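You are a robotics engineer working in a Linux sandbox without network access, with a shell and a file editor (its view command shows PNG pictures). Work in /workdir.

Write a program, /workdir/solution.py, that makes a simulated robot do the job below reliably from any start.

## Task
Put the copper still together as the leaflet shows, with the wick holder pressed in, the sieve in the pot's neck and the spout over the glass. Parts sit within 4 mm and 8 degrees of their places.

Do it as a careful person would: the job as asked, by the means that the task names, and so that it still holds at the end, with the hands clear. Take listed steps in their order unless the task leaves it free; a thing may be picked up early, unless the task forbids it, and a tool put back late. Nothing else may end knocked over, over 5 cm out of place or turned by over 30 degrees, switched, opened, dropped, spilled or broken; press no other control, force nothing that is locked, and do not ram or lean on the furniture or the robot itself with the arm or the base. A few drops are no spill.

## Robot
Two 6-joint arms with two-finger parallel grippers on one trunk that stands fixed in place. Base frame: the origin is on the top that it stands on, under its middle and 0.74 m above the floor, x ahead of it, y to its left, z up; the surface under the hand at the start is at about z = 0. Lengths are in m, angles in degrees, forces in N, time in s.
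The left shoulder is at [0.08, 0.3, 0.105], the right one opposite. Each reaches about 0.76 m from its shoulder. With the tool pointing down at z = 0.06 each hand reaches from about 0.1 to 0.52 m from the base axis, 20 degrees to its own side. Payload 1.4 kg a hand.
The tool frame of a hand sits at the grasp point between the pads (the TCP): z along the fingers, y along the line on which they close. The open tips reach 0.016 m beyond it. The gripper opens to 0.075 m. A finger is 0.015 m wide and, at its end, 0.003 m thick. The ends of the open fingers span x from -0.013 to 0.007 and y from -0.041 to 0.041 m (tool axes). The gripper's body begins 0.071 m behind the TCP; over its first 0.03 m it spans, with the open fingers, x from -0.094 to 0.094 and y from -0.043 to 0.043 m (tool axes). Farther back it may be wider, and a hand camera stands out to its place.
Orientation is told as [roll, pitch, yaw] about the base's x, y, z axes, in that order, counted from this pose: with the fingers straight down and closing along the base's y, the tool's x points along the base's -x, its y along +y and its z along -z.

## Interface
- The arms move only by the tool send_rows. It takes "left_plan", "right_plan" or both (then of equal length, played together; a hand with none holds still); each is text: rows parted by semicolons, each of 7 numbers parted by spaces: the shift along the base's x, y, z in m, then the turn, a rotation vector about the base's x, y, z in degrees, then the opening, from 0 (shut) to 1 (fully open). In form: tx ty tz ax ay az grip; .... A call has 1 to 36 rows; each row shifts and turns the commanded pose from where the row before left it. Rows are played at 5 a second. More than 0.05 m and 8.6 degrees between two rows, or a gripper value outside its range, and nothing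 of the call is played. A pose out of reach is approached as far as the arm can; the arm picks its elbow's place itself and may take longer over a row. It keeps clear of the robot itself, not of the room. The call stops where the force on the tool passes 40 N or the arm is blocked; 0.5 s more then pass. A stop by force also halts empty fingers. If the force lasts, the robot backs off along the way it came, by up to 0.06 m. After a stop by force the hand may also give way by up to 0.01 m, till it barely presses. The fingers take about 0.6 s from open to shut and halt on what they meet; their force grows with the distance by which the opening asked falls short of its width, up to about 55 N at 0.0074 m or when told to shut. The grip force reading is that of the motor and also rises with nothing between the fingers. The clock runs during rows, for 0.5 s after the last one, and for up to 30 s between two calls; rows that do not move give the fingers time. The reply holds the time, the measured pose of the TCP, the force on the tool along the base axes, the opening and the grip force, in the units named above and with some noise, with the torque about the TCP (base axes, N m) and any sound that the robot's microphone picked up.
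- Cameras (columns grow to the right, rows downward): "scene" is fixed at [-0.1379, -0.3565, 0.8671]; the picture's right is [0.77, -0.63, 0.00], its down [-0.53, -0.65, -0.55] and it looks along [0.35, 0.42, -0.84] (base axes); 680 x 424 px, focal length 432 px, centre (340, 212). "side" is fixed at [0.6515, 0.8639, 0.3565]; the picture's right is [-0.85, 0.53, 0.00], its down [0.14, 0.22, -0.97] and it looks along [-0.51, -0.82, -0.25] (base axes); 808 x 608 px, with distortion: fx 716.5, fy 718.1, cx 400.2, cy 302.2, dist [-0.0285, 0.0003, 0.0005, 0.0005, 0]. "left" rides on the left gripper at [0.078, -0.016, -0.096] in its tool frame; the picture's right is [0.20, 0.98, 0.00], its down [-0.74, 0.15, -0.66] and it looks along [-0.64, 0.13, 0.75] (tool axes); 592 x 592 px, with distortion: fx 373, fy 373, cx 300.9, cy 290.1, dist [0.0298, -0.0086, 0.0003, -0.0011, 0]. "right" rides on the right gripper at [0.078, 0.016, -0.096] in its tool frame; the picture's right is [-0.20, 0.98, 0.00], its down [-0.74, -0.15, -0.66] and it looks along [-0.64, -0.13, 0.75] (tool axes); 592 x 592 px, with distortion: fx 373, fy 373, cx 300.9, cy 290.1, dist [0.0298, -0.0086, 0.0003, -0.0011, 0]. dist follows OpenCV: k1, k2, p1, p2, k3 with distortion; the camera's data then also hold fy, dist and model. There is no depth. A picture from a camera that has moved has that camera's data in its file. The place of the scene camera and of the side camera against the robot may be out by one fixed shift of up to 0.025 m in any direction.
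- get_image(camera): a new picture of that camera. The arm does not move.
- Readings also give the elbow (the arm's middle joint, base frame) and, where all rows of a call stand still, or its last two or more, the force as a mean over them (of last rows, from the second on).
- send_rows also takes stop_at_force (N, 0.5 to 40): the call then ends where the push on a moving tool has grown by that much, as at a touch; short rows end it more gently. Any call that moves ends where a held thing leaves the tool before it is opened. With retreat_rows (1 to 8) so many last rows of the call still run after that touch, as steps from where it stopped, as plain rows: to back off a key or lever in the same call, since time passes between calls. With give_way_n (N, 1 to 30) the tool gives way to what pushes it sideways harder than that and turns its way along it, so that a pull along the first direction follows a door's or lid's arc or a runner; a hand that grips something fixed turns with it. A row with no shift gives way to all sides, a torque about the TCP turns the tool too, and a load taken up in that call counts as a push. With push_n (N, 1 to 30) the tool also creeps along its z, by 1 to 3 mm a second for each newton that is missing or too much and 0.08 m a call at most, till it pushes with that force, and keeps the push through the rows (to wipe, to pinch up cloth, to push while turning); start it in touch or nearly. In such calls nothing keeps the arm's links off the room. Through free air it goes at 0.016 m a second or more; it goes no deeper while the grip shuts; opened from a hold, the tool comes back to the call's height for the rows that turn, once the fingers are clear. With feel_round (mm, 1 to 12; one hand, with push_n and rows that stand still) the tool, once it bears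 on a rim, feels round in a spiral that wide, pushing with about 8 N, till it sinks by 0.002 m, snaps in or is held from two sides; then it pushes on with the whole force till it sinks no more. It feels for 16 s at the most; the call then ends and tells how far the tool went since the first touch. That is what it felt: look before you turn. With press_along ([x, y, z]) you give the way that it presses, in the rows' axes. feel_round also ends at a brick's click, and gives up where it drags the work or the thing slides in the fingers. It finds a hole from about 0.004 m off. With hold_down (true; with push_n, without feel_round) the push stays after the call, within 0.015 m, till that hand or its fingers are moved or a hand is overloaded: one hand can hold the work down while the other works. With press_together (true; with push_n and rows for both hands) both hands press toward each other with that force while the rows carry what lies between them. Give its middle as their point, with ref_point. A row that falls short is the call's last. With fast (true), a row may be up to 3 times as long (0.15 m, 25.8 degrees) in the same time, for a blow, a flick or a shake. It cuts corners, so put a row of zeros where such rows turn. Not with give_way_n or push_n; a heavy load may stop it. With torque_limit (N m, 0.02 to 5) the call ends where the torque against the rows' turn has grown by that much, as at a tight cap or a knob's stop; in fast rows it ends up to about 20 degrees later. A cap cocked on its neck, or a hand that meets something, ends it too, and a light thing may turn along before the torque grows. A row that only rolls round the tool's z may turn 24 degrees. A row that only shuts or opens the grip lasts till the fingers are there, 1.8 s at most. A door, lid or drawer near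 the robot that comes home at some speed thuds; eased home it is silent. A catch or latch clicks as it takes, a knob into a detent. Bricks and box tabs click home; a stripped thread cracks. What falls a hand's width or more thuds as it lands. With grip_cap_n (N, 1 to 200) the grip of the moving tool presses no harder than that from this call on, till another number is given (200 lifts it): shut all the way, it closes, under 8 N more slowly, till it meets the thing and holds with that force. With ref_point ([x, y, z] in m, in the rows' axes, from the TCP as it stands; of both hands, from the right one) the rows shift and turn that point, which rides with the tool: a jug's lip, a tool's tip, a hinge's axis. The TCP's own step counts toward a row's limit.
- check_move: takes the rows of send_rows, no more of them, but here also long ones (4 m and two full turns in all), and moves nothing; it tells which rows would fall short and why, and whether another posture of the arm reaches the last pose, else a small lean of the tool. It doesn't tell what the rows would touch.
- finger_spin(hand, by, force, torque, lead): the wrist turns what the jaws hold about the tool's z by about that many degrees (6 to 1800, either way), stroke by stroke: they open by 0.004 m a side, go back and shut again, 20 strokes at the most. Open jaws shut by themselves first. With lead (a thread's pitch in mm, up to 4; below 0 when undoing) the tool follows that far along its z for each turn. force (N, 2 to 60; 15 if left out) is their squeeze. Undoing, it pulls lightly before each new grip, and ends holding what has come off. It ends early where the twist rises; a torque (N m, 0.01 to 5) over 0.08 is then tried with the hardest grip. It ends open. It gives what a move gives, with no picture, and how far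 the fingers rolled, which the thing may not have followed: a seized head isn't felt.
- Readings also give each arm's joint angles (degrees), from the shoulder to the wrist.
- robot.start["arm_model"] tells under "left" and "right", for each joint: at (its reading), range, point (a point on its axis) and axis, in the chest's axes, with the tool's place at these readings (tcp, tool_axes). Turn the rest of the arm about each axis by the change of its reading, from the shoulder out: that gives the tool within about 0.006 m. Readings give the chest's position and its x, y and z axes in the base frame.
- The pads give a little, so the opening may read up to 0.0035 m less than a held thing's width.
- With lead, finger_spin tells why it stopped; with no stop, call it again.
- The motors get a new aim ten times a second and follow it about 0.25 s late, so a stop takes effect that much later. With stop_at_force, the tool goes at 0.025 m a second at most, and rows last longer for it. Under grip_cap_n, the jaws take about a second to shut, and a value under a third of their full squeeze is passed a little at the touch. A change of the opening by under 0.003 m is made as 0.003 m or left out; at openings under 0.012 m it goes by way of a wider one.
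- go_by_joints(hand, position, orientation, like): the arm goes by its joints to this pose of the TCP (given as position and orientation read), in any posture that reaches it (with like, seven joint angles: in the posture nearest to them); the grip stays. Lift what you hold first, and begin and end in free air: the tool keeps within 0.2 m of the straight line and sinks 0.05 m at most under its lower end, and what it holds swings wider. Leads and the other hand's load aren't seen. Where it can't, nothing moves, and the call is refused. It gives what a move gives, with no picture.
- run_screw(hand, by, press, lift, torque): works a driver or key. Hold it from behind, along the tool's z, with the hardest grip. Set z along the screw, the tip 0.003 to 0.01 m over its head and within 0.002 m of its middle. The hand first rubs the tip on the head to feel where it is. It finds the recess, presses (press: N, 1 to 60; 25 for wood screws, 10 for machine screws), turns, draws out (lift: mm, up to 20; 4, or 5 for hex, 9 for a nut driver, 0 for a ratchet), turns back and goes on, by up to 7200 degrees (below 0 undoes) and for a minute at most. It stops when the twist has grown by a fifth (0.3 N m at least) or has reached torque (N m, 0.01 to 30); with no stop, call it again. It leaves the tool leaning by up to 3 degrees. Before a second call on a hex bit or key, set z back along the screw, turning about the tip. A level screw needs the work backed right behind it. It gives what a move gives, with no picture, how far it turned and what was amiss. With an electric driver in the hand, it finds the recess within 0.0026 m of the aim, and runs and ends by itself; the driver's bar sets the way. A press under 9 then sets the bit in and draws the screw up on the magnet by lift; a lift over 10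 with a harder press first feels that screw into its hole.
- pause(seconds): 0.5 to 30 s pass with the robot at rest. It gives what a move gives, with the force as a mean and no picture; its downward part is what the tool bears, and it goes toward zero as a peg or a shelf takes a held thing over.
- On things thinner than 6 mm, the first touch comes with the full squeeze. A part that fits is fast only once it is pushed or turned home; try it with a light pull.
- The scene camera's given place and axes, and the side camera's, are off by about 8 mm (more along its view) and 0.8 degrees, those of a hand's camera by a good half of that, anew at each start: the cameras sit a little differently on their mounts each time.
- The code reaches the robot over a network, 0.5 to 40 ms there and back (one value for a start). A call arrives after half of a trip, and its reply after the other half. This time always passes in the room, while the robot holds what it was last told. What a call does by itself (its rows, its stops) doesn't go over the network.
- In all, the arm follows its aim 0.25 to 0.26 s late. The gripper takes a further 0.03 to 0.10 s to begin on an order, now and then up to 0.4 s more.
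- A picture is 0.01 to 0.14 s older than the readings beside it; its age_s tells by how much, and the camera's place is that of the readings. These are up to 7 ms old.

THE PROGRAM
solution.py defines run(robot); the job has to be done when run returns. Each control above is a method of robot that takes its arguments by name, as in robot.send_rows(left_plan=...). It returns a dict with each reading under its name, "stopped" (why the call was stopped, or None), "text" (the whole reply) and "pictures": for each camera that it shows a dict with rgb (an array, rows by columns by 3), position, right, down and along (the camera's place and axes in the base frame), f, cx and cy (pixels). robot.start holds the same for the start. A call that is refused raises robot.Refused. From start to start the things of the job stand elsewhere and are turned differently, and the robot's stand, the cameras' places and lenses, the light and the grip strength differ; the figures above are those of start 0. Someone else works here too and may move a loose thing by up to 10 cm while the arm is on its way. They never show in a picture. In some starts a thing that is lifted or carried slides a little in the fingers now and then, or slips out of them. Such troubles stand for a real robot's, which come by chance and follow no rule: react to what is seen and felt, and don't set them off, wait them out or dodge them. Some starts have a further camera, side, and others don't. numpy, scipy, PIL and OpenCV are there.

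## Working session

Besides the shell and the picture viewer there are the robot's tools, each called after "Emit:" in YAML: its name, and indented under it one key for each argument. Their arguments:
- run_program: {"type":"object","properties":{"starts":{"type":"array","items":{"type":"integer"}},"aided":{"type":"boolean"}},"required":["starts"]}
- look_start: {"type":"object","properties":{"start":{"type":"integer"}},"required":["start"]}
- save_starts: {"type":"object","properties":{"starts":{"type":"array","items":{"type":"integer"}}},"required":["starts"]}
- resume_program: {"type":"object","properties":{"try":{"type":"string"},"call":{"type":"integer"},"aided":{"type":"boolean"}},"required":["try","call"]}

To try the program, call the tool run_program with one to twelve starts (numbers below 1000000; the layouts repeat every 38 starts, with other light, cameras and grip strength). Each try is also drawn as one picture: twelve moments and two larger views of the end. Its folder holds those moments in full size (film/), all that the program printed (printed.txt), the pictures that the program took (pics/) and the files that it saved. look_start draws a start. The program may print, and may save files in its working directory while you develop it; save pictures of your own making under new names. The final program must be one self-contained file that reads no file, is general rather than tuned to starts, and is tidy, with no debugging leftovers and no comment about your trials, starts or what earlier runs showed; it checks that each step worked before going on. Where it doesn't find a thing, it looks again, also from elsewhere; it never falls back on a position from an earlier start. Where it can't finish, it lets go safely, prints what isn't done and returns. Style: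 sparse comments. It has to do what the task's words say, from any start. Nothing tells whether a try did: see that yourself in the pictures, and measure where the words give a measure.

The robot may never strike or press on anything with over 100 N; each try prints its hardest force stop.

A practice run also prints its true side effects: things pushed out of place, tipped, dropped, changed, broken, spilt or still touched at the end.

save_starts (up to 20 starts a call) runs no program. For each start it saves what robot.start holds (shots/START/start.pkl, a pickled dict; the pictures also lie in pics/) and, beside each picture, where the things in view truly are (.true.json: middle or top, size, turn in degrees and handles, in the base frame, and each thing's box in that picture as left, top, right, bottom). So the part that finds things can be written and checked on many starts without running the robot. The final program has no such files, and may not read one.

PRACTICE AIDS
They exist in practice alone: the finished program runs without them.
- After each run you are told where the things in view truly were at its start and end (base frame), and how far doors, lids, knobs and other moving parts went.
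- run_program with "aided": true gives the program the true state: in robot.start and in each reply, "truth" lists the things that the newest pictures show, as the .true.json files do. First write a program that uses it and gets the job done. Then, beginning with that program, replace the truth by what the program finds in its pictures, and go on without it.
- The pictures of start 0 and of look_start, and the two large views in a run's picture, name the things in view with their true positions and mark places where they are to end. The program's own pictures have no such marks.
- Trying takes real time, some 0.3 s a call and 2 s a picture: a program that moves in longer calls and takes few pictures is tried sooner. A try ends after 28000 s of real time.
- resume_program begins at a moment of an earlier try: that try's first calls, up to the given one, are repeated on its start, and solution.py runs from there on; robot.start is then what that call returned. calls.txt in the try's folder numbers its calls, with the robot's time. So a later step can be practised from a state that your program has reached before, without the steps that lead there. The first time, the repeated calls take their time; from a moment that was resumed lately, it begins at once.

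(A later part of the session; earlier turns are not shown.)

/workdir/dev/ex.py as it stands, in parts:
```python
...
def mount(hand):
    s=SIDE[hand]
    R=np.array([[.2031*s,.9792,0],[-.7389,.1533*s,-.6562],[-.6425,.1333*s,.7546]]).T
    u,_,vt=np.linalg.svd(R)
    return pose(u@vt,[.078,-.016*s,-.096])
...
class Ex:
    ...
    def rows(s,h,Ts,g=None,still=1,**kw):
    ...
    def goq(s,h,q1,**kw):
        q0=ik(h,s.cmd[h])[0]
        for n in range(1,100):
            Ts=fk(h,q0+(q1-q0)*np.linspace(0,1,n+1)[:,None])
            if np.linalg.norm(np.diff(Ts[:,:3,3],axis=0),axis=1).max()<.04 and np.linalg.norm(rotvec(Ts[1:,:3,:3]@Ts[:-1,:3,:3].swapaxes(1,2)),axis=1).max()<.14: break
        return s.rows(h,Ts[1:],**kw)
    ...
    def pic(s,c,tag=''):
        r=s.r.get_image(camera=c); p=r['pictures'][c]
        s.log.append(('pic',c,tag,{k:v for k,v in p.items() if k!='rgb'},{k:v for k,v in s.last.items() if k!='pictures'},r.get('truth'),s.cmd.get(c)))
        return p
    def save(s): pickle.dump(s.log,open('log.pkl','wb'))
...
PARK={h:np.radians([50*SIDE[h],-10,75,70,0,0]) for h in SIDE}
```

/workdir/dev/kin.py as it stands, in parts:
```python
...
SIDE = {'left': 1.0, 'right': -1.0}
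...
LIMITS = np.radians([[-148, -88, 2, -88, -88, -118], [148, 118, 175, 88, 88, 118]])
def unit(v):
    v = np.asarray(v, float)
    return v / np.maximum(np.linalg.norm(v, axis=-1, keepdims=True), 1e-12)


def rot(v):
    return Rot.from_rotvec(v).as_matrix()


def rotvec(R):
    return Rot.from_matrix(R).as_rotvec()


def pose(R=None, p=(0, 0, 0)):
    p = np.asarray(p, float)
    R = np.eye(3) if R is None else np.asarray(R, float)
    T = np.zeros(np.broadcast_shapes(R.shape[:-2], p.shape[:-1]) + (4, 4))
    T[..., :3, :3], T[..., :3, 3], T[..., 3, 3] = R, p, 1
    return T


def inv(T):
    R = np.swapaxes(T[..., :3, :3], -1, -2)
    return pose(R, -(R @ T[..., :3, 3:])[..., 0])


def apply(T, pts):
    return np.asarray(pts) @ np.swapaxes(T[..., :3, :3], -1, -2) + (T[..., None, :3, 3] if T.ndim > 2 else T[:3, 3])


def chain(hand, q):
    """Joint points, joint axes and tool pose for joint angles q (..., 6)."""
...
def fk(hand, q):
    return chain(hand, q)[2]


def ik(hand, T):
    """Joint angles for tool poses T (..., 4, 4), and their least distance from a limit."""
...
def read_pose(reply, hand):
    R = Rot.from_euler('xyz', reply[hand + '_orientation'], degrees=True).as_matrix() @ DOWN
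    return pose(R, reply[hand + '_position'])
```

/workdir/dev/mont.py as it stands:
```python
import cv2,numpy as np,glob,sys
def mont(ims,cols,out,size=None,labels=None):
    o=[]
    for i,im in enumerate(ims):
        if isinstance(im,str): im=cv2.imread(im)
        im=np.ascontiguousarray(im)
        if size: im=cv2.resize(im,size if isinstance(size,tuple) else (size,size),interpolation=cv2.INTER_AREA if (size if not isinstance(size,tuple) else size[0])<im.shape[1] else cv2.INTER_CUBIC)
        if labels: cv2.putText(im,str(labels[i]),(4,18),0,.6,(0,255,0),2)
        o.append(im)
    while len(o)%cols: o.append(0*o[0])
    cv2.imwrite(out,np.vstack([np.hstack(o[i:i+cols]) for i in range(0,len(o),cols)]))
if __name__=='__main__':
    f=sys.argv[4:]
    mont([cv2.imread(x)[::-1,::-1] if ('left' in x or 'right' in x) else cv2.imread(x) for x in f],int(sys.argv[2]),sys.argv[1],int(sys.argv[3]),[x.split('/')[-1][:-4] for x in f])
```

View /workdir/tmp/a.jpg

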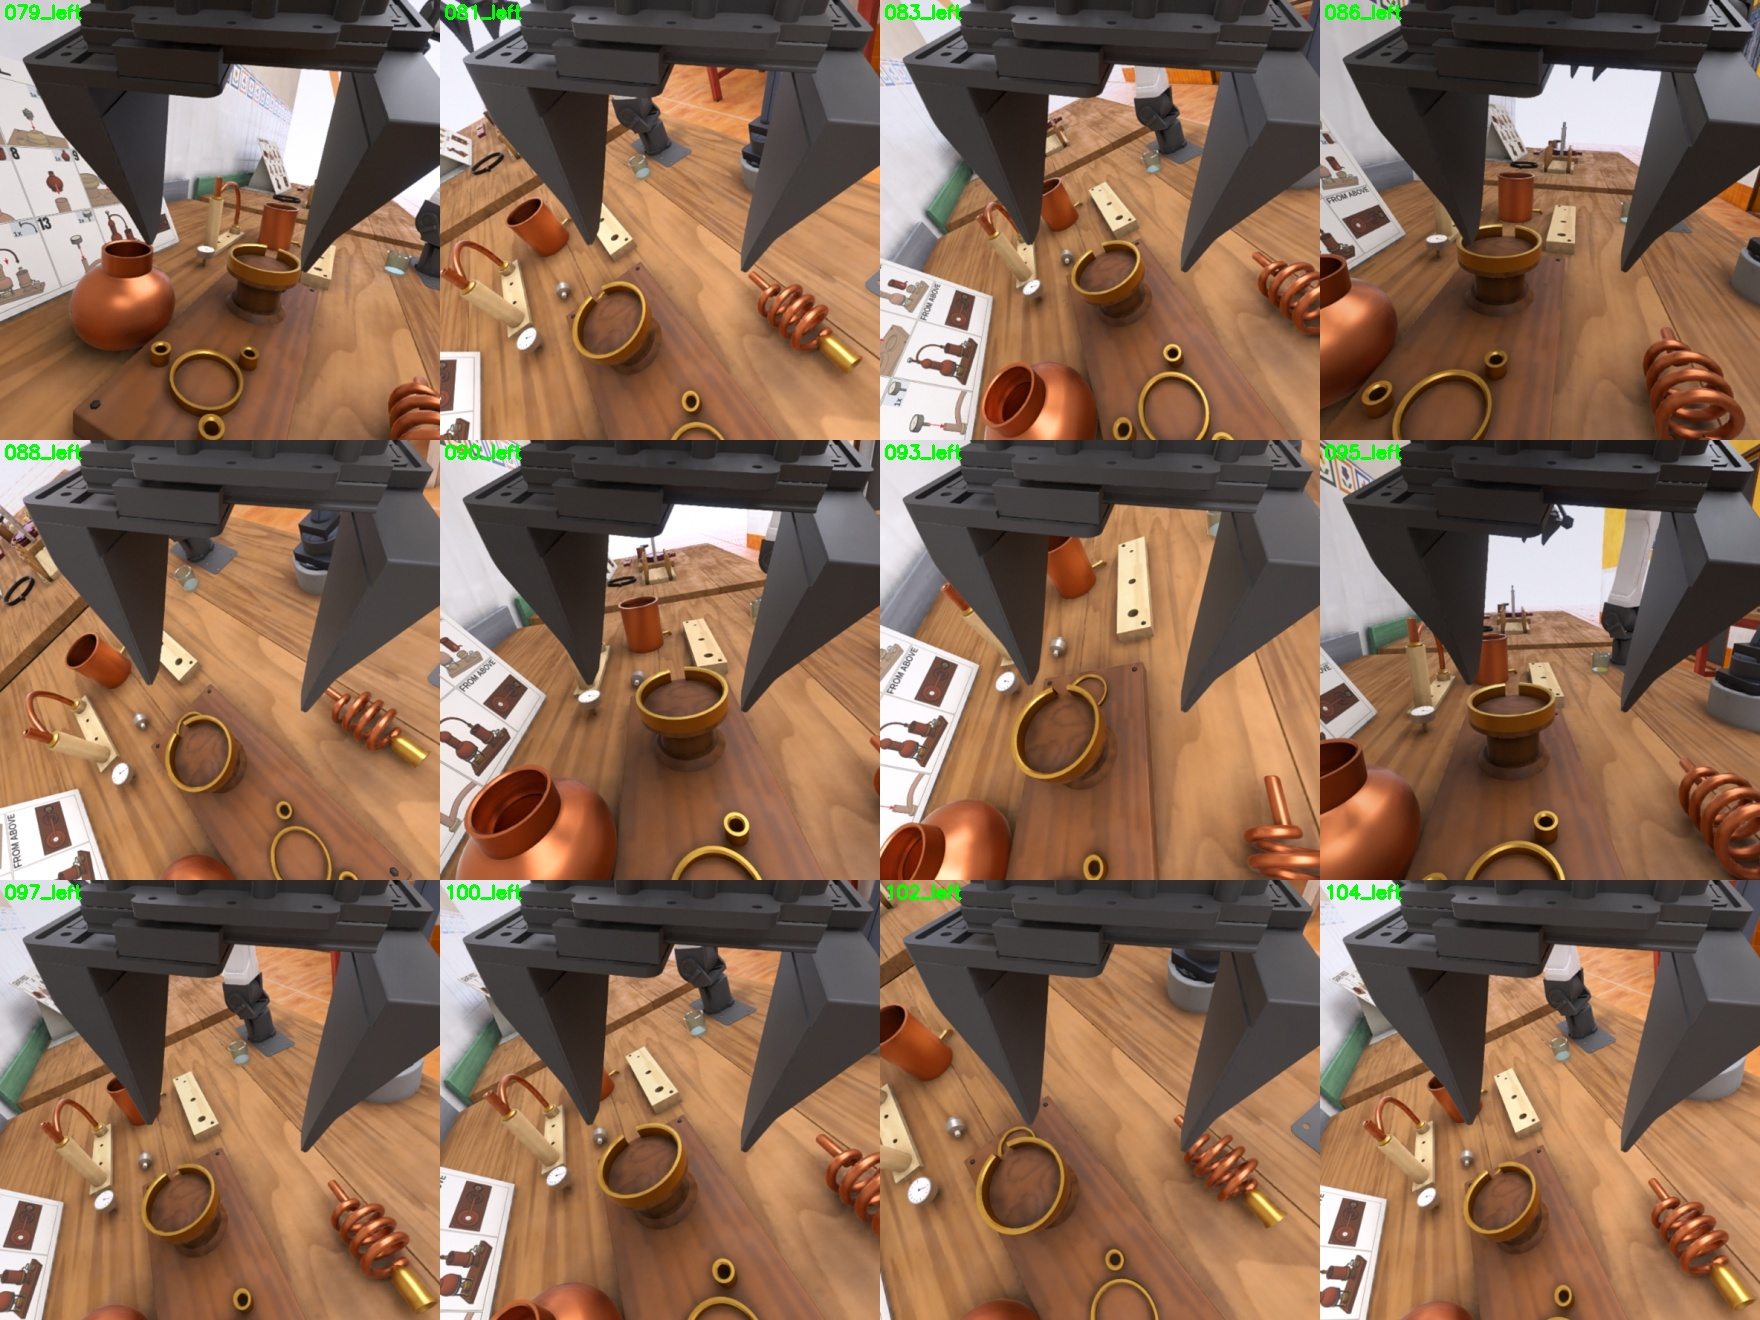

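```bash
cd /workdir; lscpu | grep -E "Model name|Flags" | cut -c1-1500 | sed 's/.*avx /avx /' | cut -c1-600; python3 -c "
import numpy as np,time
a=np.random.rand(16384,288).astype('f');b=np.random.rand(288,32).astype('f')
t=time.time()
for i in range(100): a@b
print(100*2*16384*288*32/(time.time()-t)/1e9)
a=np.random.rand(2048,2048).astype('f')
t=time.time()
for i in range(5): a@a
print(5*2*2048**3/(time.time()-t)/1e9)
"
cat > dev/data.py <<'EOF'
from ex import *
import cv2,glob
np.set_printoptions(precision=3,suppress=True,linewidth=170)
def load(run):
    d=glob.glob(f'/workdir/runs/{run:03d}_*')[0]
    L=pickle.load(open(d+'/log.pkl','rb'))
    files=[f for f in sorted(glob.glob(d+'/pics/*.png'),key=lambda f:int(f.split('/')[-1].split('_')[0])) if not f.split('/')[-1].startswith('000_')]
    P=[l for l in L if l[0]=='pic']; out=[]
    assert len(P)==len(files),(len(P),len(files))
    for l,f in zip(P,files):
        p=l[3]; c=l[1]
        K=np.array([[p['f'],0,p['cx']],[0,p.get('fy',p['f']),p['cy']],[0,0,1]])
        u,_,vt=np.linalg.svd(np.stack([p['right'],p['down'],p['along']],1))
        o=dict(cam=c,file=f,K=K,dist=np.array(p.get('dist',np.zeros(5)),float),C=pose(u@vt,p['position']),reply=l[4],truth=l[5],tag=l[2],cmd=l[6],pic=p)
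        if c in SIDE: o['T']=read_pose(l[4],c); o['q']=ik(c,o['T'])[0]; o['gap']=l[4][c+'_finger_gap']
        out.append(o)
    return out
def undist(o):
    return cv2.undistort(cv2.imread(o['file']),o['K'],o['dist'])
EOF
cd dev; cat > sfm.py <<'EOF'
from data import *
import sys
from scipy.optimize import least_squares
from scipy.sparse import lil_matrix
def sfm(run):
    V=[o for o in load(run) if o['cam'] in SIDE]
    masks={}
    for h in SIDE:
        ims=np.array([undist(o) for o in V if o['cam']==h]).astype('f')
        if not len(ims): continue
        m=np.median(ims,0); sat=(m[...,2]-m[...,0])<14
        masks[h]=cv2.erode((~(sat&(m.mean(2)<110))).astype('u1'),np.ones((15,15)))
    G=np.array([[.001,0,-.1],[0,.001,-.7],[0,0,1]])
    sift=cv2.SIFT_create(contrastThreshold=.02)
    for o in V:
        im=undist(o); W=inv(o['C']); H=o['K']@W[:3,[0,1,3]]@G; o['H']=H
        g=np.log(cv2.cvtColor(im,cv2.COLOR_BGR2GRAY).astype('f')+5)
        w=cv2.warpPerspective(g,H,(800,1400),flags=cv2.WARP_INVERSE_MAP|cv2.INTER_CUBIC)
        m=cv2.warpPerspective(masks[o['cam']],H,(800,1400),flags=cv2.WARP_INVERSE_MAP|cv2.INTER_NEAREST)
        yy,xx=np.mgrid[:1400,:800]; P=np.stack([xx*.001-.1,yy*.001-.7,0*xx],-1); d=P-o['C'][:3,3]
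        m=m*((d@o['C'][:3,2]>0)&(np.linalg.norm(d,axis=2)<.6)&(np.linalg.norm(d,axis=2)<2.6*o['C'][2,3]))
        m=cv2.erode(m.astype('u1'),np.ones((9,9)))
        w=np.clip(128+(w-cv2.GaussianBlur(w,(0,0),10))*700,0,255).astype('u1')
        k,d=sift.detectAndCompute(w,m); o['k']=np.array([a.pt for a in k]).reshape(-1,2); o['d']=d
        o['px']=cv2.perspectiveTransform(o['k'][None],H)[0] if len(k) else o['k']
    M=[]
    bf=cv2.BFMatcher()
    for i,a in enumerate(V):
        for j,b in enumerate(V[:i]):
            if len(a['k'])<10 or len(b['k'])<10: continue
            near=(np.linalg.norm(a['k'][:,None]-b['k'][None],axis=2)<70).astype('u1')
            mm=[m[0] for m in bf.knnMatch(a['d'],b['d'],2,near) if len(m)==2 and m[0].distance<.75*m[1].distance]
            if len(mm)<15: continue
            ia=np.array([m.queryIdx for m in mm]); ib=np.array([m.trainIdx for m in mm])
            H,ok=cv2.findHomography(a['k'][ia],b['k'][ib],cv2.RANSAC,1.0)
            if H is None or ok.sum()<14: continue
            s=np.flatnonzero(ok); s=np.random.permutation(s)[:30]
            for t in s: M.append([i,j,*a['px'][ia[t]],*b['px'][ib[t]]])
    M=np.array(M); I,J=M[:,0].astype(int),M[:,1].astype(int); print(len(M),np.bincount(np.r_[I,J]))
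    Ki=np.linalg.inv(V[0]['K']); C0=np.array([o['C'] for o in V])
    ra=np.c_[M[:,2:4],np.ones(len(M))]@Ki.T; rb=np.c_[M[:,4:6],np.ones(len(M))]@Ki.T
    def cams(x):
        x=x.reshape(-1,6); return pose(rot(x[:,3:])@C0[:,:3,:3],C0[:,:3,3]+x[:,:3])
    def tr(Ca,Cb,ra,rb):
        d=(Ca[:,:3,:3]@ra[...,None])[...,0]; P=Ca[:,:3,3]-d*(Ca[:,2,3]/d[:,2])[:,None]
        v=((P-Cb[:,:3,3])[:,None]@Cb[:,:3,:3])[:,0]; return (v[:,:2]/v[:,2:]-rb[:,:2])*373
    def res(x):
        C=cams(x); return np.r_[np.c_[tr(C[I],C[J],ra,rb),tr(C[J],C[I],rb,ra)].ravel(),(x.reshape(-1,6)/[.01,.01,.01,.1,.1,.1]).ravel()]
    x=np.zeros(len(V)*6)
    import scipy.sparse as sp
    for it in range(30):
        r=res(x); n=len(M); e=np.linalg.norm(r[:4*n].reshape(-1,4),axis=1); s=max(.7,30*.7**it)
        w=np.r_[np.repeat(1/(1+(e/s)**2)**2,4),np.ones(len(x))]
        C=cams(x); rows=[];cols=[];vals=[]
        for k in range(6):
            dx=np.zeros((len(V),6)); dx[:,k]=1e-6; C2=cams(x+dx.ravel())
            for idx,Ca,Cb in((I,C2[I],C[J]),(J,C[I],C2[J])):
                vals.append((np.c_[tr(Ca,Cb,ra,rb),tr(Cb,Ca,rb,ra)].ravel()-r[:4*n])/1e-6); rows.append(np.arange(4*n)); cols.append(np.repeat(idx*6+k,4))
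        A=sp.vstack([sp.csr_matrix((np.concatenate(vals),(np.concatenate(rows),np.concatenate(cols))),(4*n,len(x))),sp.diags(np.tile(1/np.array([.01,.01,.01,.1,.1,.1]),len(V)))]).tocsr()
        x-=np.linalg.solve((A.T@sp.diags(w)@A).toarray(),A.T@(w*r))
    print('median err',np.median(e),(e<1.5).mean())
    C=cams(x); cnt=np.bincount(np.r_[I[e<1.5],J[e<1.5]],minlength=len(V))
    pickle.dump({o['file']:(c,n) for o,c,n in zip(V,C,cnt)},open(f'/workdir/tmp/sfm{run}.pkl','wb'))
    for o,c,n in zip(V,C,cnt):
        D=inv(o['T'])@c@inv(mount(o['cam'])); print(o['cam'][0],n,np.degrees(o['q']).round(),(D[:3,3]*1e3).round(1),np.degrees(rotvec(D[:3,:3])).round(2))
if __name__=='__main__': sfm(int(sys.argv[1]))
EOF
time python3 sfm.py 5
```

```text
158.46199016152886
374.53957558003566
14950 [264 821 415 488 882 422 609 464 878 518 875 914 444 825 690 542 568 564 364 742 582 957 519 407 971 548 450 618 150 493 574 894 167 362 471 203 293 786  62 374 499 178
 303 477 158 370 382 526 260 216 289 661 198 369 311 443 276 523 366 925]
median err 1.084415850130483 0.6173244147157191
l 213 [  6.  -7. 105.  78. -33.  81.] [-0.   2.4 -2.5] [-0.14 -0.24 -1.51]
l 577 [-36. -25. 102.  82.  -3.  98.] [ 1.1  4.2 -2. ] [ 0.15  0.03 -1.49]
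l 200 [-15. -21. 105.  73. -15. 103.] [ 0.7  4.1 -2.3] [-0.14 -0.16 -1.43]
l 374 [-12. -15. 113.  74. -28.  81.] [ 0.9  3.5 -2.9] [-0.05  0.04 -1.42]
l 687 [-53. -24. 100.  81.  14.  92.] [ 0.6  4.1 -2. ] [ 0.35  0.19 -1.2 ]
l 241 [-20.  -7. 104.  67. -17.  84.] [ 0.8  4.  -2.7] [ 0.22  0.18 -1.34]
l 256 [-63.   0.  97.  77.  21.  37.] [ 1.9  2.5 -2.2] [ 0.33  1.1  -1.24]
l 355 [ -7.  -6. 107.  77. -33. 101.] [ 1.   5.4 -2.6] [-0.13 -0.02 -1.56]
l 652 [-38. -22.  98.  83.  -3.  85.] [ 1.2  3.6 -2. ] [ 0.3   0.13 -1.43]
l 250 [-35. -22. 114.  64.  -4.  87.] [ 1.2  3.4 -1.9] [ 0.22  0.16 -1.24]
l 627 [-63. -12. 104.  82.  19.  77.] [ 1.9  4.4 -2.3] [ 0.55  0.4  -1.19]
l 699 [-39. -22.  98.  83.  -2.  83.] [ 0.3  3.7 -2. ] [ 0.3   0.23 -1.17]
l 354 [-12. -15. 113.  75. -28.  81.] [ 0.8  3.1 -2.3] [-0.07 -0.06 -1.45]
l 675 [-36. -25. 103.  82.  -4.  98.] [ 1.3  4.5 -2. ] [ 0.22  0.02 -1.45]
l 444 [-68.  -8. 110.  75.  24.  81.] [ 2.6  4.7 -1.8] [ 0.68  0.37 -1.19]
l 280 [-48.   2.  93.  75.   9.  68.] [ 0.5  3.5 -2.5] [ 0.49  0.54 -1.06]
l 140 [-62.   1.  96.  77.  21.  37.] [ 1.7  2.5 -2. ] [ 0.31  0.98 -1.27]
l 221 [-15.   1.  85.  81. -19. -60.] [ 7.7  0.6 -3. ] [-0.39  1.01 -1.31]
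l 200 [-43. -14. 101.  74.   4. -77.] [ 6.8  2.  -2.2] [-0.77  0.93 -1.3 ]
l 338 [  2. -21. 108.  77. -35. -63.] [ 7.8  0.8 -3.1] [-0.16  1.05 -1.6 ]
l 327 [-13. -10. 108.  76. -23. -65.] [ 6.5  0.5 -3.8] [-0.17  0.96 -1.69]
l 708 [ -28.  -16.  107.   76.  -13. -103.] [ 6.7  2.4 -2.9] [-0.68  0.61 -1.61]
l 308 [-42.  -0.  92.  76.   7. -94.] [ 5.9  2.2 -2.9] [-0.89  0.89 -1.45]
l 161 [-43. -14. 101.  73.   5. -78.] [ 5.9  2.5 -1.8] [-0.82  0.77 -1.41]
l 659 [ 29. -22. 119.  80. -44. -82.] [ 9.2  2.2 -3.3] [-0.33  1.48 -1.48]
l 338 [-35. -16.  96.  77.  -5. -75.] [ 6.9  1.9 -2.3] [-0.73  0.78 -1.45]
l 234 [-40.  -6.  92.  80.   7. -84.] [ 6.5  1.4 -3.1] [-0.87  0.95 -1.44]
l 314 [  6. -19. 113.  69. -31. -99.] [ 8.7  2.6 -3.2] [-0.75  1.15 -1.58]
l 30 [-57.  10.  88.  75.  12. -12.] [7.6 3.9 3.8] [-0.19  0.85 -1.49]
l 236 [-48.   3.  92.  75.   9.  66.] [ 0.4  3.1 -1.9] [ 0.44  0.46 -1.11]
r 446 [  58.   -3.   94.   60.    2. -105.] [ 0.4 -0.2  3. ] [-0.99  1.63  0.64]
r 681 [ 36.  11.  85.  68.  29. 109.] [-5.6 -5.4  5.6] [-1.05 -1.96  0.5 ]
r 82 [ 60.  10.  69.  75. -10. -83.] [ 0.2 -1.1  3.7] [-0.04  1.46  0.82]
r 277 [23. 29. 76. 69. 42. 91.] [-5.7 -5.7  5.4] [-0.44 -2.05  0.59]
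r 225 [55.  8. 77. 75.  4. -6.] [ 2.3 -5.3  5.3] [ 1.55 -0.1   0.82]
r 152 [ 28. -22. 117.  53.  31. -52.] [ 4.4 -3.8  1.9] [0.68 0.78 0.5 ]
r 44 [55. 21. 67. 78. -3. 73.] [-3.4 -3.1  1.2] [ 0.3  -1.05  1.11]
r 570 [ 44.   0.  87.  76.  17. -49.] [ 3.1 -3.6  3.4] [0.93 1.24 0.55]
r 46 [ 66. -18. 115.  47. -18. -24.] [ 3.2 -4.7  1.6] [1.26 0.46 0.52]
r 157 [ 40.  23.  67.  73.  23. -16.] [ 1.9 -6.2  4. ] [1.49 0.53 0.62]
r 219 [ 53.  18.  72.  71.   2. -22.] [ 2.6 -5.3  4.7] [1.32 0.55 0.83]
r 28 [53.  5. 89. 60.  2. 15.] [ 0.7 -1.2  4.2] [2.14 0.61 0.04]
r 140 [ 44. -25. 120.  44.   9. -69.] [ 3.5 -2.4  1.2] [0.2  1.17 0.56]
r 355 [ 31.   5.  94.  69.  36. -62.] [ 4.5 -3.3  2.4] [0.66 1.35 0.53]
r 40 [28. 35. 54. 82. 43.  3.] [ 0.  -3.7  2.3] [2.24 0.11 0.67]
r 288 [ 71.  30.  63.  82. -12. -85.] [ 0.1 -1.1  6.8] [-0.41  1.8   0.95]
r 246 [ 40.  -7. 105.  54.  17. -52.] [ 3.6 -3.5  2.4] [0.7  1.24 0.51]
r 437 [  58.   -4.   95.   60.    3. -105.] [0.1 0.7 3.2] [-0.78  1.52  0.74]
r 75 [ 22.  -5. 108.  61.  34.  56.] [-4.8 -8.   3.6] [ 0.37 -1.09  0.35]
r 73 [ 25.  23.  69.  78.  34. -11.] [ 2.1 -9.5  2.7] [ 1.46 -0.31  0.76]
r 187 [ 49. -10.  97.  60.   5. -99.] [ 0.7 -1.3  3.5] [-0.69  1.36  0.6 ]
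r 525 [ 30.  -8. 103.  67.  33. -70.] [ 3.7 -2.9  2.3] [0.34 1.49 0.4 ]
r 78 [ 25.  23.  70.  78.  34. -12.] [ 2.6 -8.   3.6] [ 1.38 -0.07  0.36]
r 267 [23. 29. 76. 70. 42. 91.] [-5.6 -6.   5.7] [-0.37 -2.06  0.49]
r 39 [22. 12. 78. 74. 42. 24.] [ 0.7 -4.  -1.1] [ 1.26 -0.7   0.81]
r 336 [ 36.  -9. 100.  61.  27. -92.] [ 3.8 -0.4  2.9] [-0.37  1.48  0.91]
r 78 [ 24.   1. 103.  63.  36.  37.] [-1.7 -8.5  4.3] [ 1.   -1.46  0.43]
r 307 [ 59.  17.  76.  69.   0. -44.] [ 3.4 -3.4  4.6] [0.86 1.07 0.72]
r 300 [ 26.   6.  92.  70.  32. -80.] [ 3.7 -2.7  2.3] [0.12 1.62 0.66]
r 662 [  57.  -18.  107.   65.   -1. -103.] [ 1.  -0.1  2.4] [-0.64  1.65  0.73]bash: lscpu: command not found

real	2m50.455s
user	2m52.863s
sys	0m7.003s
```

```bash
cd /workdir
cat >> dev/ex.py <<'EOF'

SPH=np.array([[x,y,z,r] for x,y,z,r in
  [(0,s*.04,0,.018) for s in(-1,1)]+[(-.015,s*.045,-.035,.028) for s in(-1,1)]+[(-.04,s*.05,-.085,.05) for s in(-1,0,1)]+
  [(.085,0,-.1,.04),(.03,0,-.11,.035),(-.044,0,-.15,.05),(-.09,0,-.166,.05)]])
def clear(h,q,truth,base=None):
    pts,_,T=chain(h,q); P=np.concatenate([apply(T,SPH[:,:3]),pts[...,[2,3],:],.5*(pts[...,[1,2],:]+pts[...,[2,3],:])],-2); r=np.r_[SPH[:,3],.05,.05,.04,.04]
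    d=(P[...,2]-r).min(-1)
    cyl=[(t['centre'][0],t['centre'][1],max(t['size'][:2] if t['tilt']<5 else t['size'])/2,t['foot_top_z'][1]) for t in truth if t['name']!='leaflet']
    sw=[t for t in truth if 'swan' in t['name']][0]['centre']
    cyl+=[(0,0,.07,1)]+[(x,sw[1]+y,.07,.075) for x in(.32,) for y in(.15,.22,.29,.36)]+[(.32,sw[1]-y,.1,.03) for y in(0,.1)]
    for x,y,R,z in cyl:
        a=np.hypot(P[...,0]-x,P[...,1]-y)-R; b=P[...,2]-z
        d=np.minimum(d,(np.hypot(np.maximum(a,0),np.maximum(b,0))+np.minimum(np.maximum(a,b),0)-r).min(-1))
    G=P[...,:len(SPH),:]; rg=r[:len(SPH)]
    for s in(-1,1): d=np.minimum(d,(np.hypot(G[...,0]-.06,G[...,1]-.3*s)-.07-rg+np.maximum(G[...,2]-.3,0)).min(-1))
    for t in truth:
        if t['name']=='leaflet':
            x0=t['centre'][0]-.115; d=np.minimum(d,(np.maximum((x0-P[...,0])*.87+P[...,2]*.48,abs(P[...,1]-t['centre'][1])-.22)-r).min(-1))
    return np.minimum(d,(.72-P[...,0]-r).min(-1))
def lookposes(h,target,rng,n,dist,elev,row=(-.55,-.25),col=.15,roll=1.2):
    az=rng.uniform(0,2*np.pi,n); el=np.radians(rng.uniform(*elev,n)); d=rng.uniform(*dist,n)
    v=-np.stack([np.cos(az)*np.cos(el),np.sin(az)*np.cos(el),np.sin(el)],1)
    x=unit(np.cross([0,0,1],v)); R=np.stack([x,np.cross(v,x),v],-1)
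    R=R@rot(np.c_[np.zeros((n,2)),rng.uniform(-roll,roll,n)])
    ray=unit(np.c_[rng.uniform(-col,col,n),rng.uniform(*row,n),np.ones(n)])
    w=np.cross(ray,[0,0,1.]); R=R@rot(unit(w)*np.arccos(ray[:,2:]))
    T=pose(R,np.asarray(target)-v*d[:,None])@inv(mount(h)); q,room=ik(h,T)
    ok=room>.05; return q[ok],az[ok],el[ok]
def route(e,h,q1,truth,rng,margin=.008):
    q0=ik(h,e.cmd[h])[0]; u=np.linspace(0,1,25)[:,None]
    ok=lambda a,b:clear(h,a+(b-a)*u,truth).min()>margin
    if ok(q0,q1): return [q1]
    for k in range(300):
        m=np.clip((q0+q1)/2+rng.normal(0,.35,6)*[1,1,1,1,1,1]+[0,-.1,-.2,-.2,0,0],LIMITS[0]+.1,LIMITS[1]-.1)
        if ik(h,fk(h,m))[1]>.05 and ok(q0,m) and ok(m,q1): return [m,q1]
def shoot(e,h,target,truth,rng,dist,elevs,tag,**kw):
    used=[]
    for el in elevs:
        q,az,_=lookposes(h,target,rng,6000,dist,el,**kw)
        if not len(q): continue
        ok=clear(h,q,truth)>.012; q,az=q[ok],az[ok]
        sc=np.min([abs((az-a+np.pi)%(2*np.pi)-np.pi) for a in used],0) if used else rng.random(len(q))
        for i in np.argsort(-sc)[:8]:
            p=route(e,h,q[i],truth,rng)
            if p:
                for a in p: e.goq(h,a,still=1)
                e.pic(h,tag); used.append(az[i]); break
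    return len(used)
EOF
cat > solution.py <<'EOF'
import sys; sys.path.insert(0,'/workdir/dev')
from ex import *
def run(robot):
    e=Ex(robot); rng=np.random.default_rng(0); truth=robot.start['truth']
    truth=list({t['name']:t for t in truth}.values())
    HOME=np.radians([0,10,70,60,0,0])
    for h in SIDE: e.goq(h,np.radians([0,15,70,70,0,0])); e.goq(h,HOME)
    e.goq('left',np.radians([-25,5,85,60,-30,60]))
    for q in ([45,5,80,75,0,-45],[45,5,80,75,0,45],[45,5,80,75,0,-115],[45,5,80,75,0,110],[50,-15,95,10,40,0],[50,-15,95,10,40,90],[50,-15,95,10,40,-90]):
        e.goq('right',np.radians(q)); e.pic('left','grip')
    for g in (.75,.5,.25,0):
        e.rows('left',[],g=g,still=4); e.rows('right',[],g=g,still=4); e.pic('left','gap'); e.pic('right','gap')
    for h in SIDE: e.rows(h,[],g=1,still=4); e.goq(h,HOME); e.goq(h,PARK[h])
    for h in SIDE:
        for t in truth+[dict(name=n,centre=c,size=[.1]) for n,c in (('ring',[.32,.2,.015]),('pedestal',[.32,.08,.06]),('gring',[.32,0,.015]),('strip',[.27,-.13,.01]),('rack',[.47,-.07,.1]),('rack2',[.47,-.19,.03]))]:
            if t['name']=='leaflet' or (t['centre'][1]>.04)!=(h=='left'): continue
            s=max(t['size']); d=(.115+.3*s,.15+.5*s)
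            print(t['name'],shoot(e,h,t['centre'],truth,rng,d,[(5,25),(15,35),(30,50),(45,65),(65,89)],t['name']))
        for a in route(e,h,PARK[h],truth,rng): e.goq(h,a)
    e.save()
EOF
```

```text
(no output)
```

Emit:
run_program:
  starts: [0]
  aided: true

```text
start 0: the program ran to its end; ended at 482 s after 239 calls; force stops 0; side effects: none; picture: runs/006_start0/film.png
truly, at the start (base frame, m): spirit burner middle [0.197, 0.389, 0.015], turned 69.0 degrees; iron trivet middle [0.295, 0.432, 0.034], turned -178.0 degrees; copper pot middle [0.442, 0.19, 0.045], turned -54.0 degrees; herb sieve middle [0.469, 0.328, 0.019], turned -72.0 degrees; copper column middle [0.301, 0.331, 0.029], turned -139.0 degrees; copper onion dome middle [0.185, 0.478, 0.037], turned -72.0 degrees; small glass middle [0.142, -0.232, 0.02], turned -20.0 degrees; copper cooling pail middle [0.366, -0.214, 0.045], turned -148.0 degrees; copper coil middle [0.176, 0.186, 0.024], turned 177.0 degrees; swan neck pipe middle [0.47, -0.135, 0.077], turned -90.0 degrees; round thermometer middle [0.447, -0.002, 0.016], turned -55.0 degrees; wick holder middle [0.388, -0.062, 0.011], turned -98.0 degrees; leaflet middle [0.634, 0.145, 0.133], turned -91.0 degrees
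truly, at the end (base frame, m): spirit burner middle [0.197, 0.389, 0.015], turned 69.0 degrees; iron trivet middle [0.295, 0.432, 0.034], turned -178.0 degrees; copper pot middle [0.442, 0.19, 0.045], turned -54.0 degrees; herb sieve middle [0.469, 0.328, 0.019], turned -72.0 degrees; copper column middle [0.301, 0.331, 0.029], turned -139.0 degrees; copper onion dome middle [0.185, 0.478, 0.037], turned -72.0 degrees; small glass middle [0.142, -0.232, 0.02], turned -20.0 degrees; copper cooling pail middle [0.366, -0.214, 0.045], turned -148.0 degrees; copper coil middle [0.176, 0.186, 0.024], turned 177.0 degrees; swan neck pipe middle [0.47, -0.135, 0.077], turned -90.0 degrees; round thermometer middle [0.447, -0.002, 0.016], turned -55.0 degrees; wick holder middle [0.388, -0.062, 0.011], turned -98.0 degrees; oak stave middle [0.285, -0.793, 0.048], turned -180.0 degrees; oak stave middle [0.375, -0.793, 0.048], turned -180.0 degrees; oak stave middle [0.285, -0.858, 0.048], turned -180.0 degrees; oak stave middle [0.375, -0.858, 0.048], turned -180.0 degrees
spirit burner 3
iron trivet 5
copper pot 5
herb sieve 5
copper column 4
copper onion dome 5
copper coil 3
ring 4
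pedestal 5
small glass 4
copper cooling pail 5
swan neck pipe 5
round thermometer 2
wick holder 0
gring 5
strip 5
rack 5
rack2 4
```

```bash
cd /workdir/dev; python3 -c "
from data import *
from mont import mont
V=load(6)
for i,o in enumerate(V): print(i,o['tag'],end='; ')
mont([cv2.imread(o['file'])[::-1,::-1] for o in V[:7]+V[9:10]+V[13:14]],3,'../tmp/a.jpg')
"
```

```text
0 grip; 1 grip; 2 grip; 3 grip; 4 grip; 5 grip; 6 grip; 7 gap; 8 gap; 9 gap; 10 gap; 11 gap; 12 gap; 13 gap; 14 gap; 15 spirit burner; 16 spirit burner; 17 spirit burner; 18 iron trivet; 19 iron trivet; 20 iron trivet; 21 iron trivet; 22 iron trivet; 23 copper pot; 24 copper pot; 25 copper pot; 26 copper pot; 27 copper pot; 28 herb sieve; 29 herb sieve; 30 herb sieve; 31 herb sieve; 32 herb sieve; 33 copper column; 34 copper column; 35 copper column; 36 copper column; 37 copper onion dome; 38 copper onion dome; 39 copper onion dome; 40 copper onion dome; 41 copper onion dome; 42 copper coil; 43 copper coil; 44 copper coil; 45 ring; 46 ring; 47 ring; 48 ring; 49 pedestal; 50 pedestal; 51 pedestal; 52 pedestal; 53 pedestal; 54 small glass; 55 small glass; 56 small glass; 57 small glass; 58 copper cooling pail; 59 copper cooling pail; 60 copper cooling pail; 61 copper cooling pail; 62 copper cooling pail; 63 swan neck pipe; 64 swan neck pipe; 65 swan neck pipe; 66 swan neck pipe; 67 swan neck pipe; 68 round thermometer; 69 round thermometer; 70 gring; 71 gring; 72 gring; 73 gring; 74 gring; 75 strip; 76 strip; 77 strip; 78 strip; 79 strip; 80 rack; 81 rack; 82 rack; 83 rack; 84 rack; 85 rack2; 86 rack2; 87 rack2; 88 rack2; 
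```

View /workdir/tmp/a.jpg

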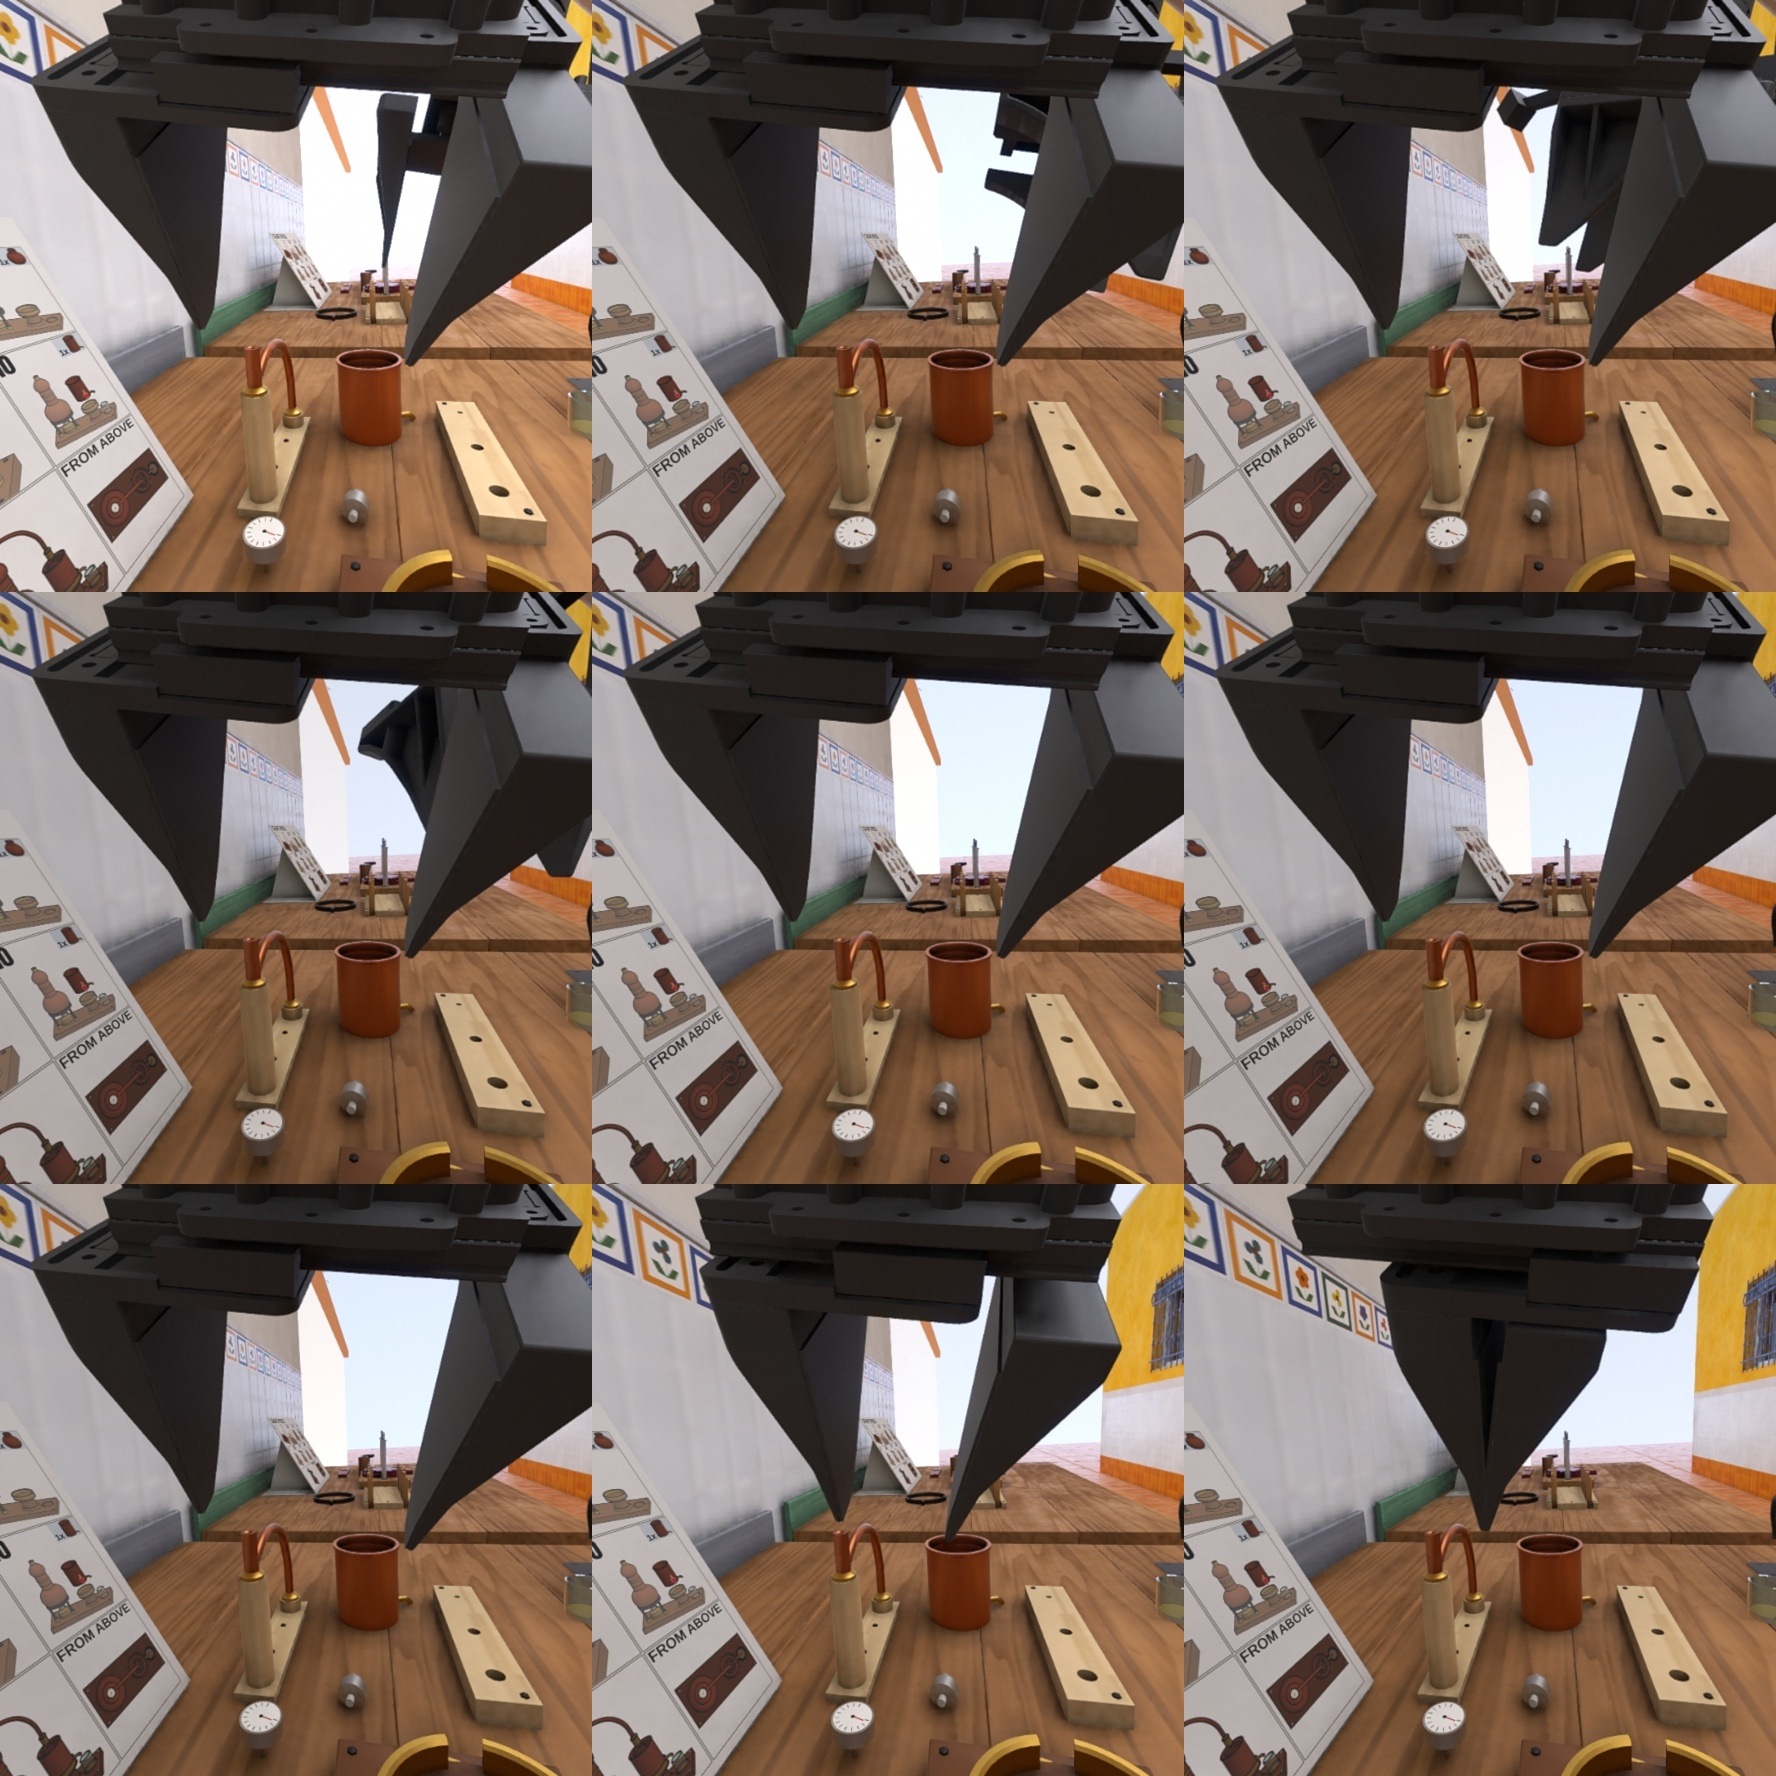

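```bash
cd /workdir/dev; python3 -c "
from data import *
from mont import mont
V=load(6)
def crop(i):
    return cv2.imread(V[i]['file'])[::-1,::-1][262:592,126:456]
for n,idx in (('a',list(range(15,45))),('b',list(range(45,70))+[80,81,82,85,86])):
    mont([crop(i) for i in idx],6,f'../tmp/{n}.jpg',labels=idx)
"
```

```text
(no output)
```

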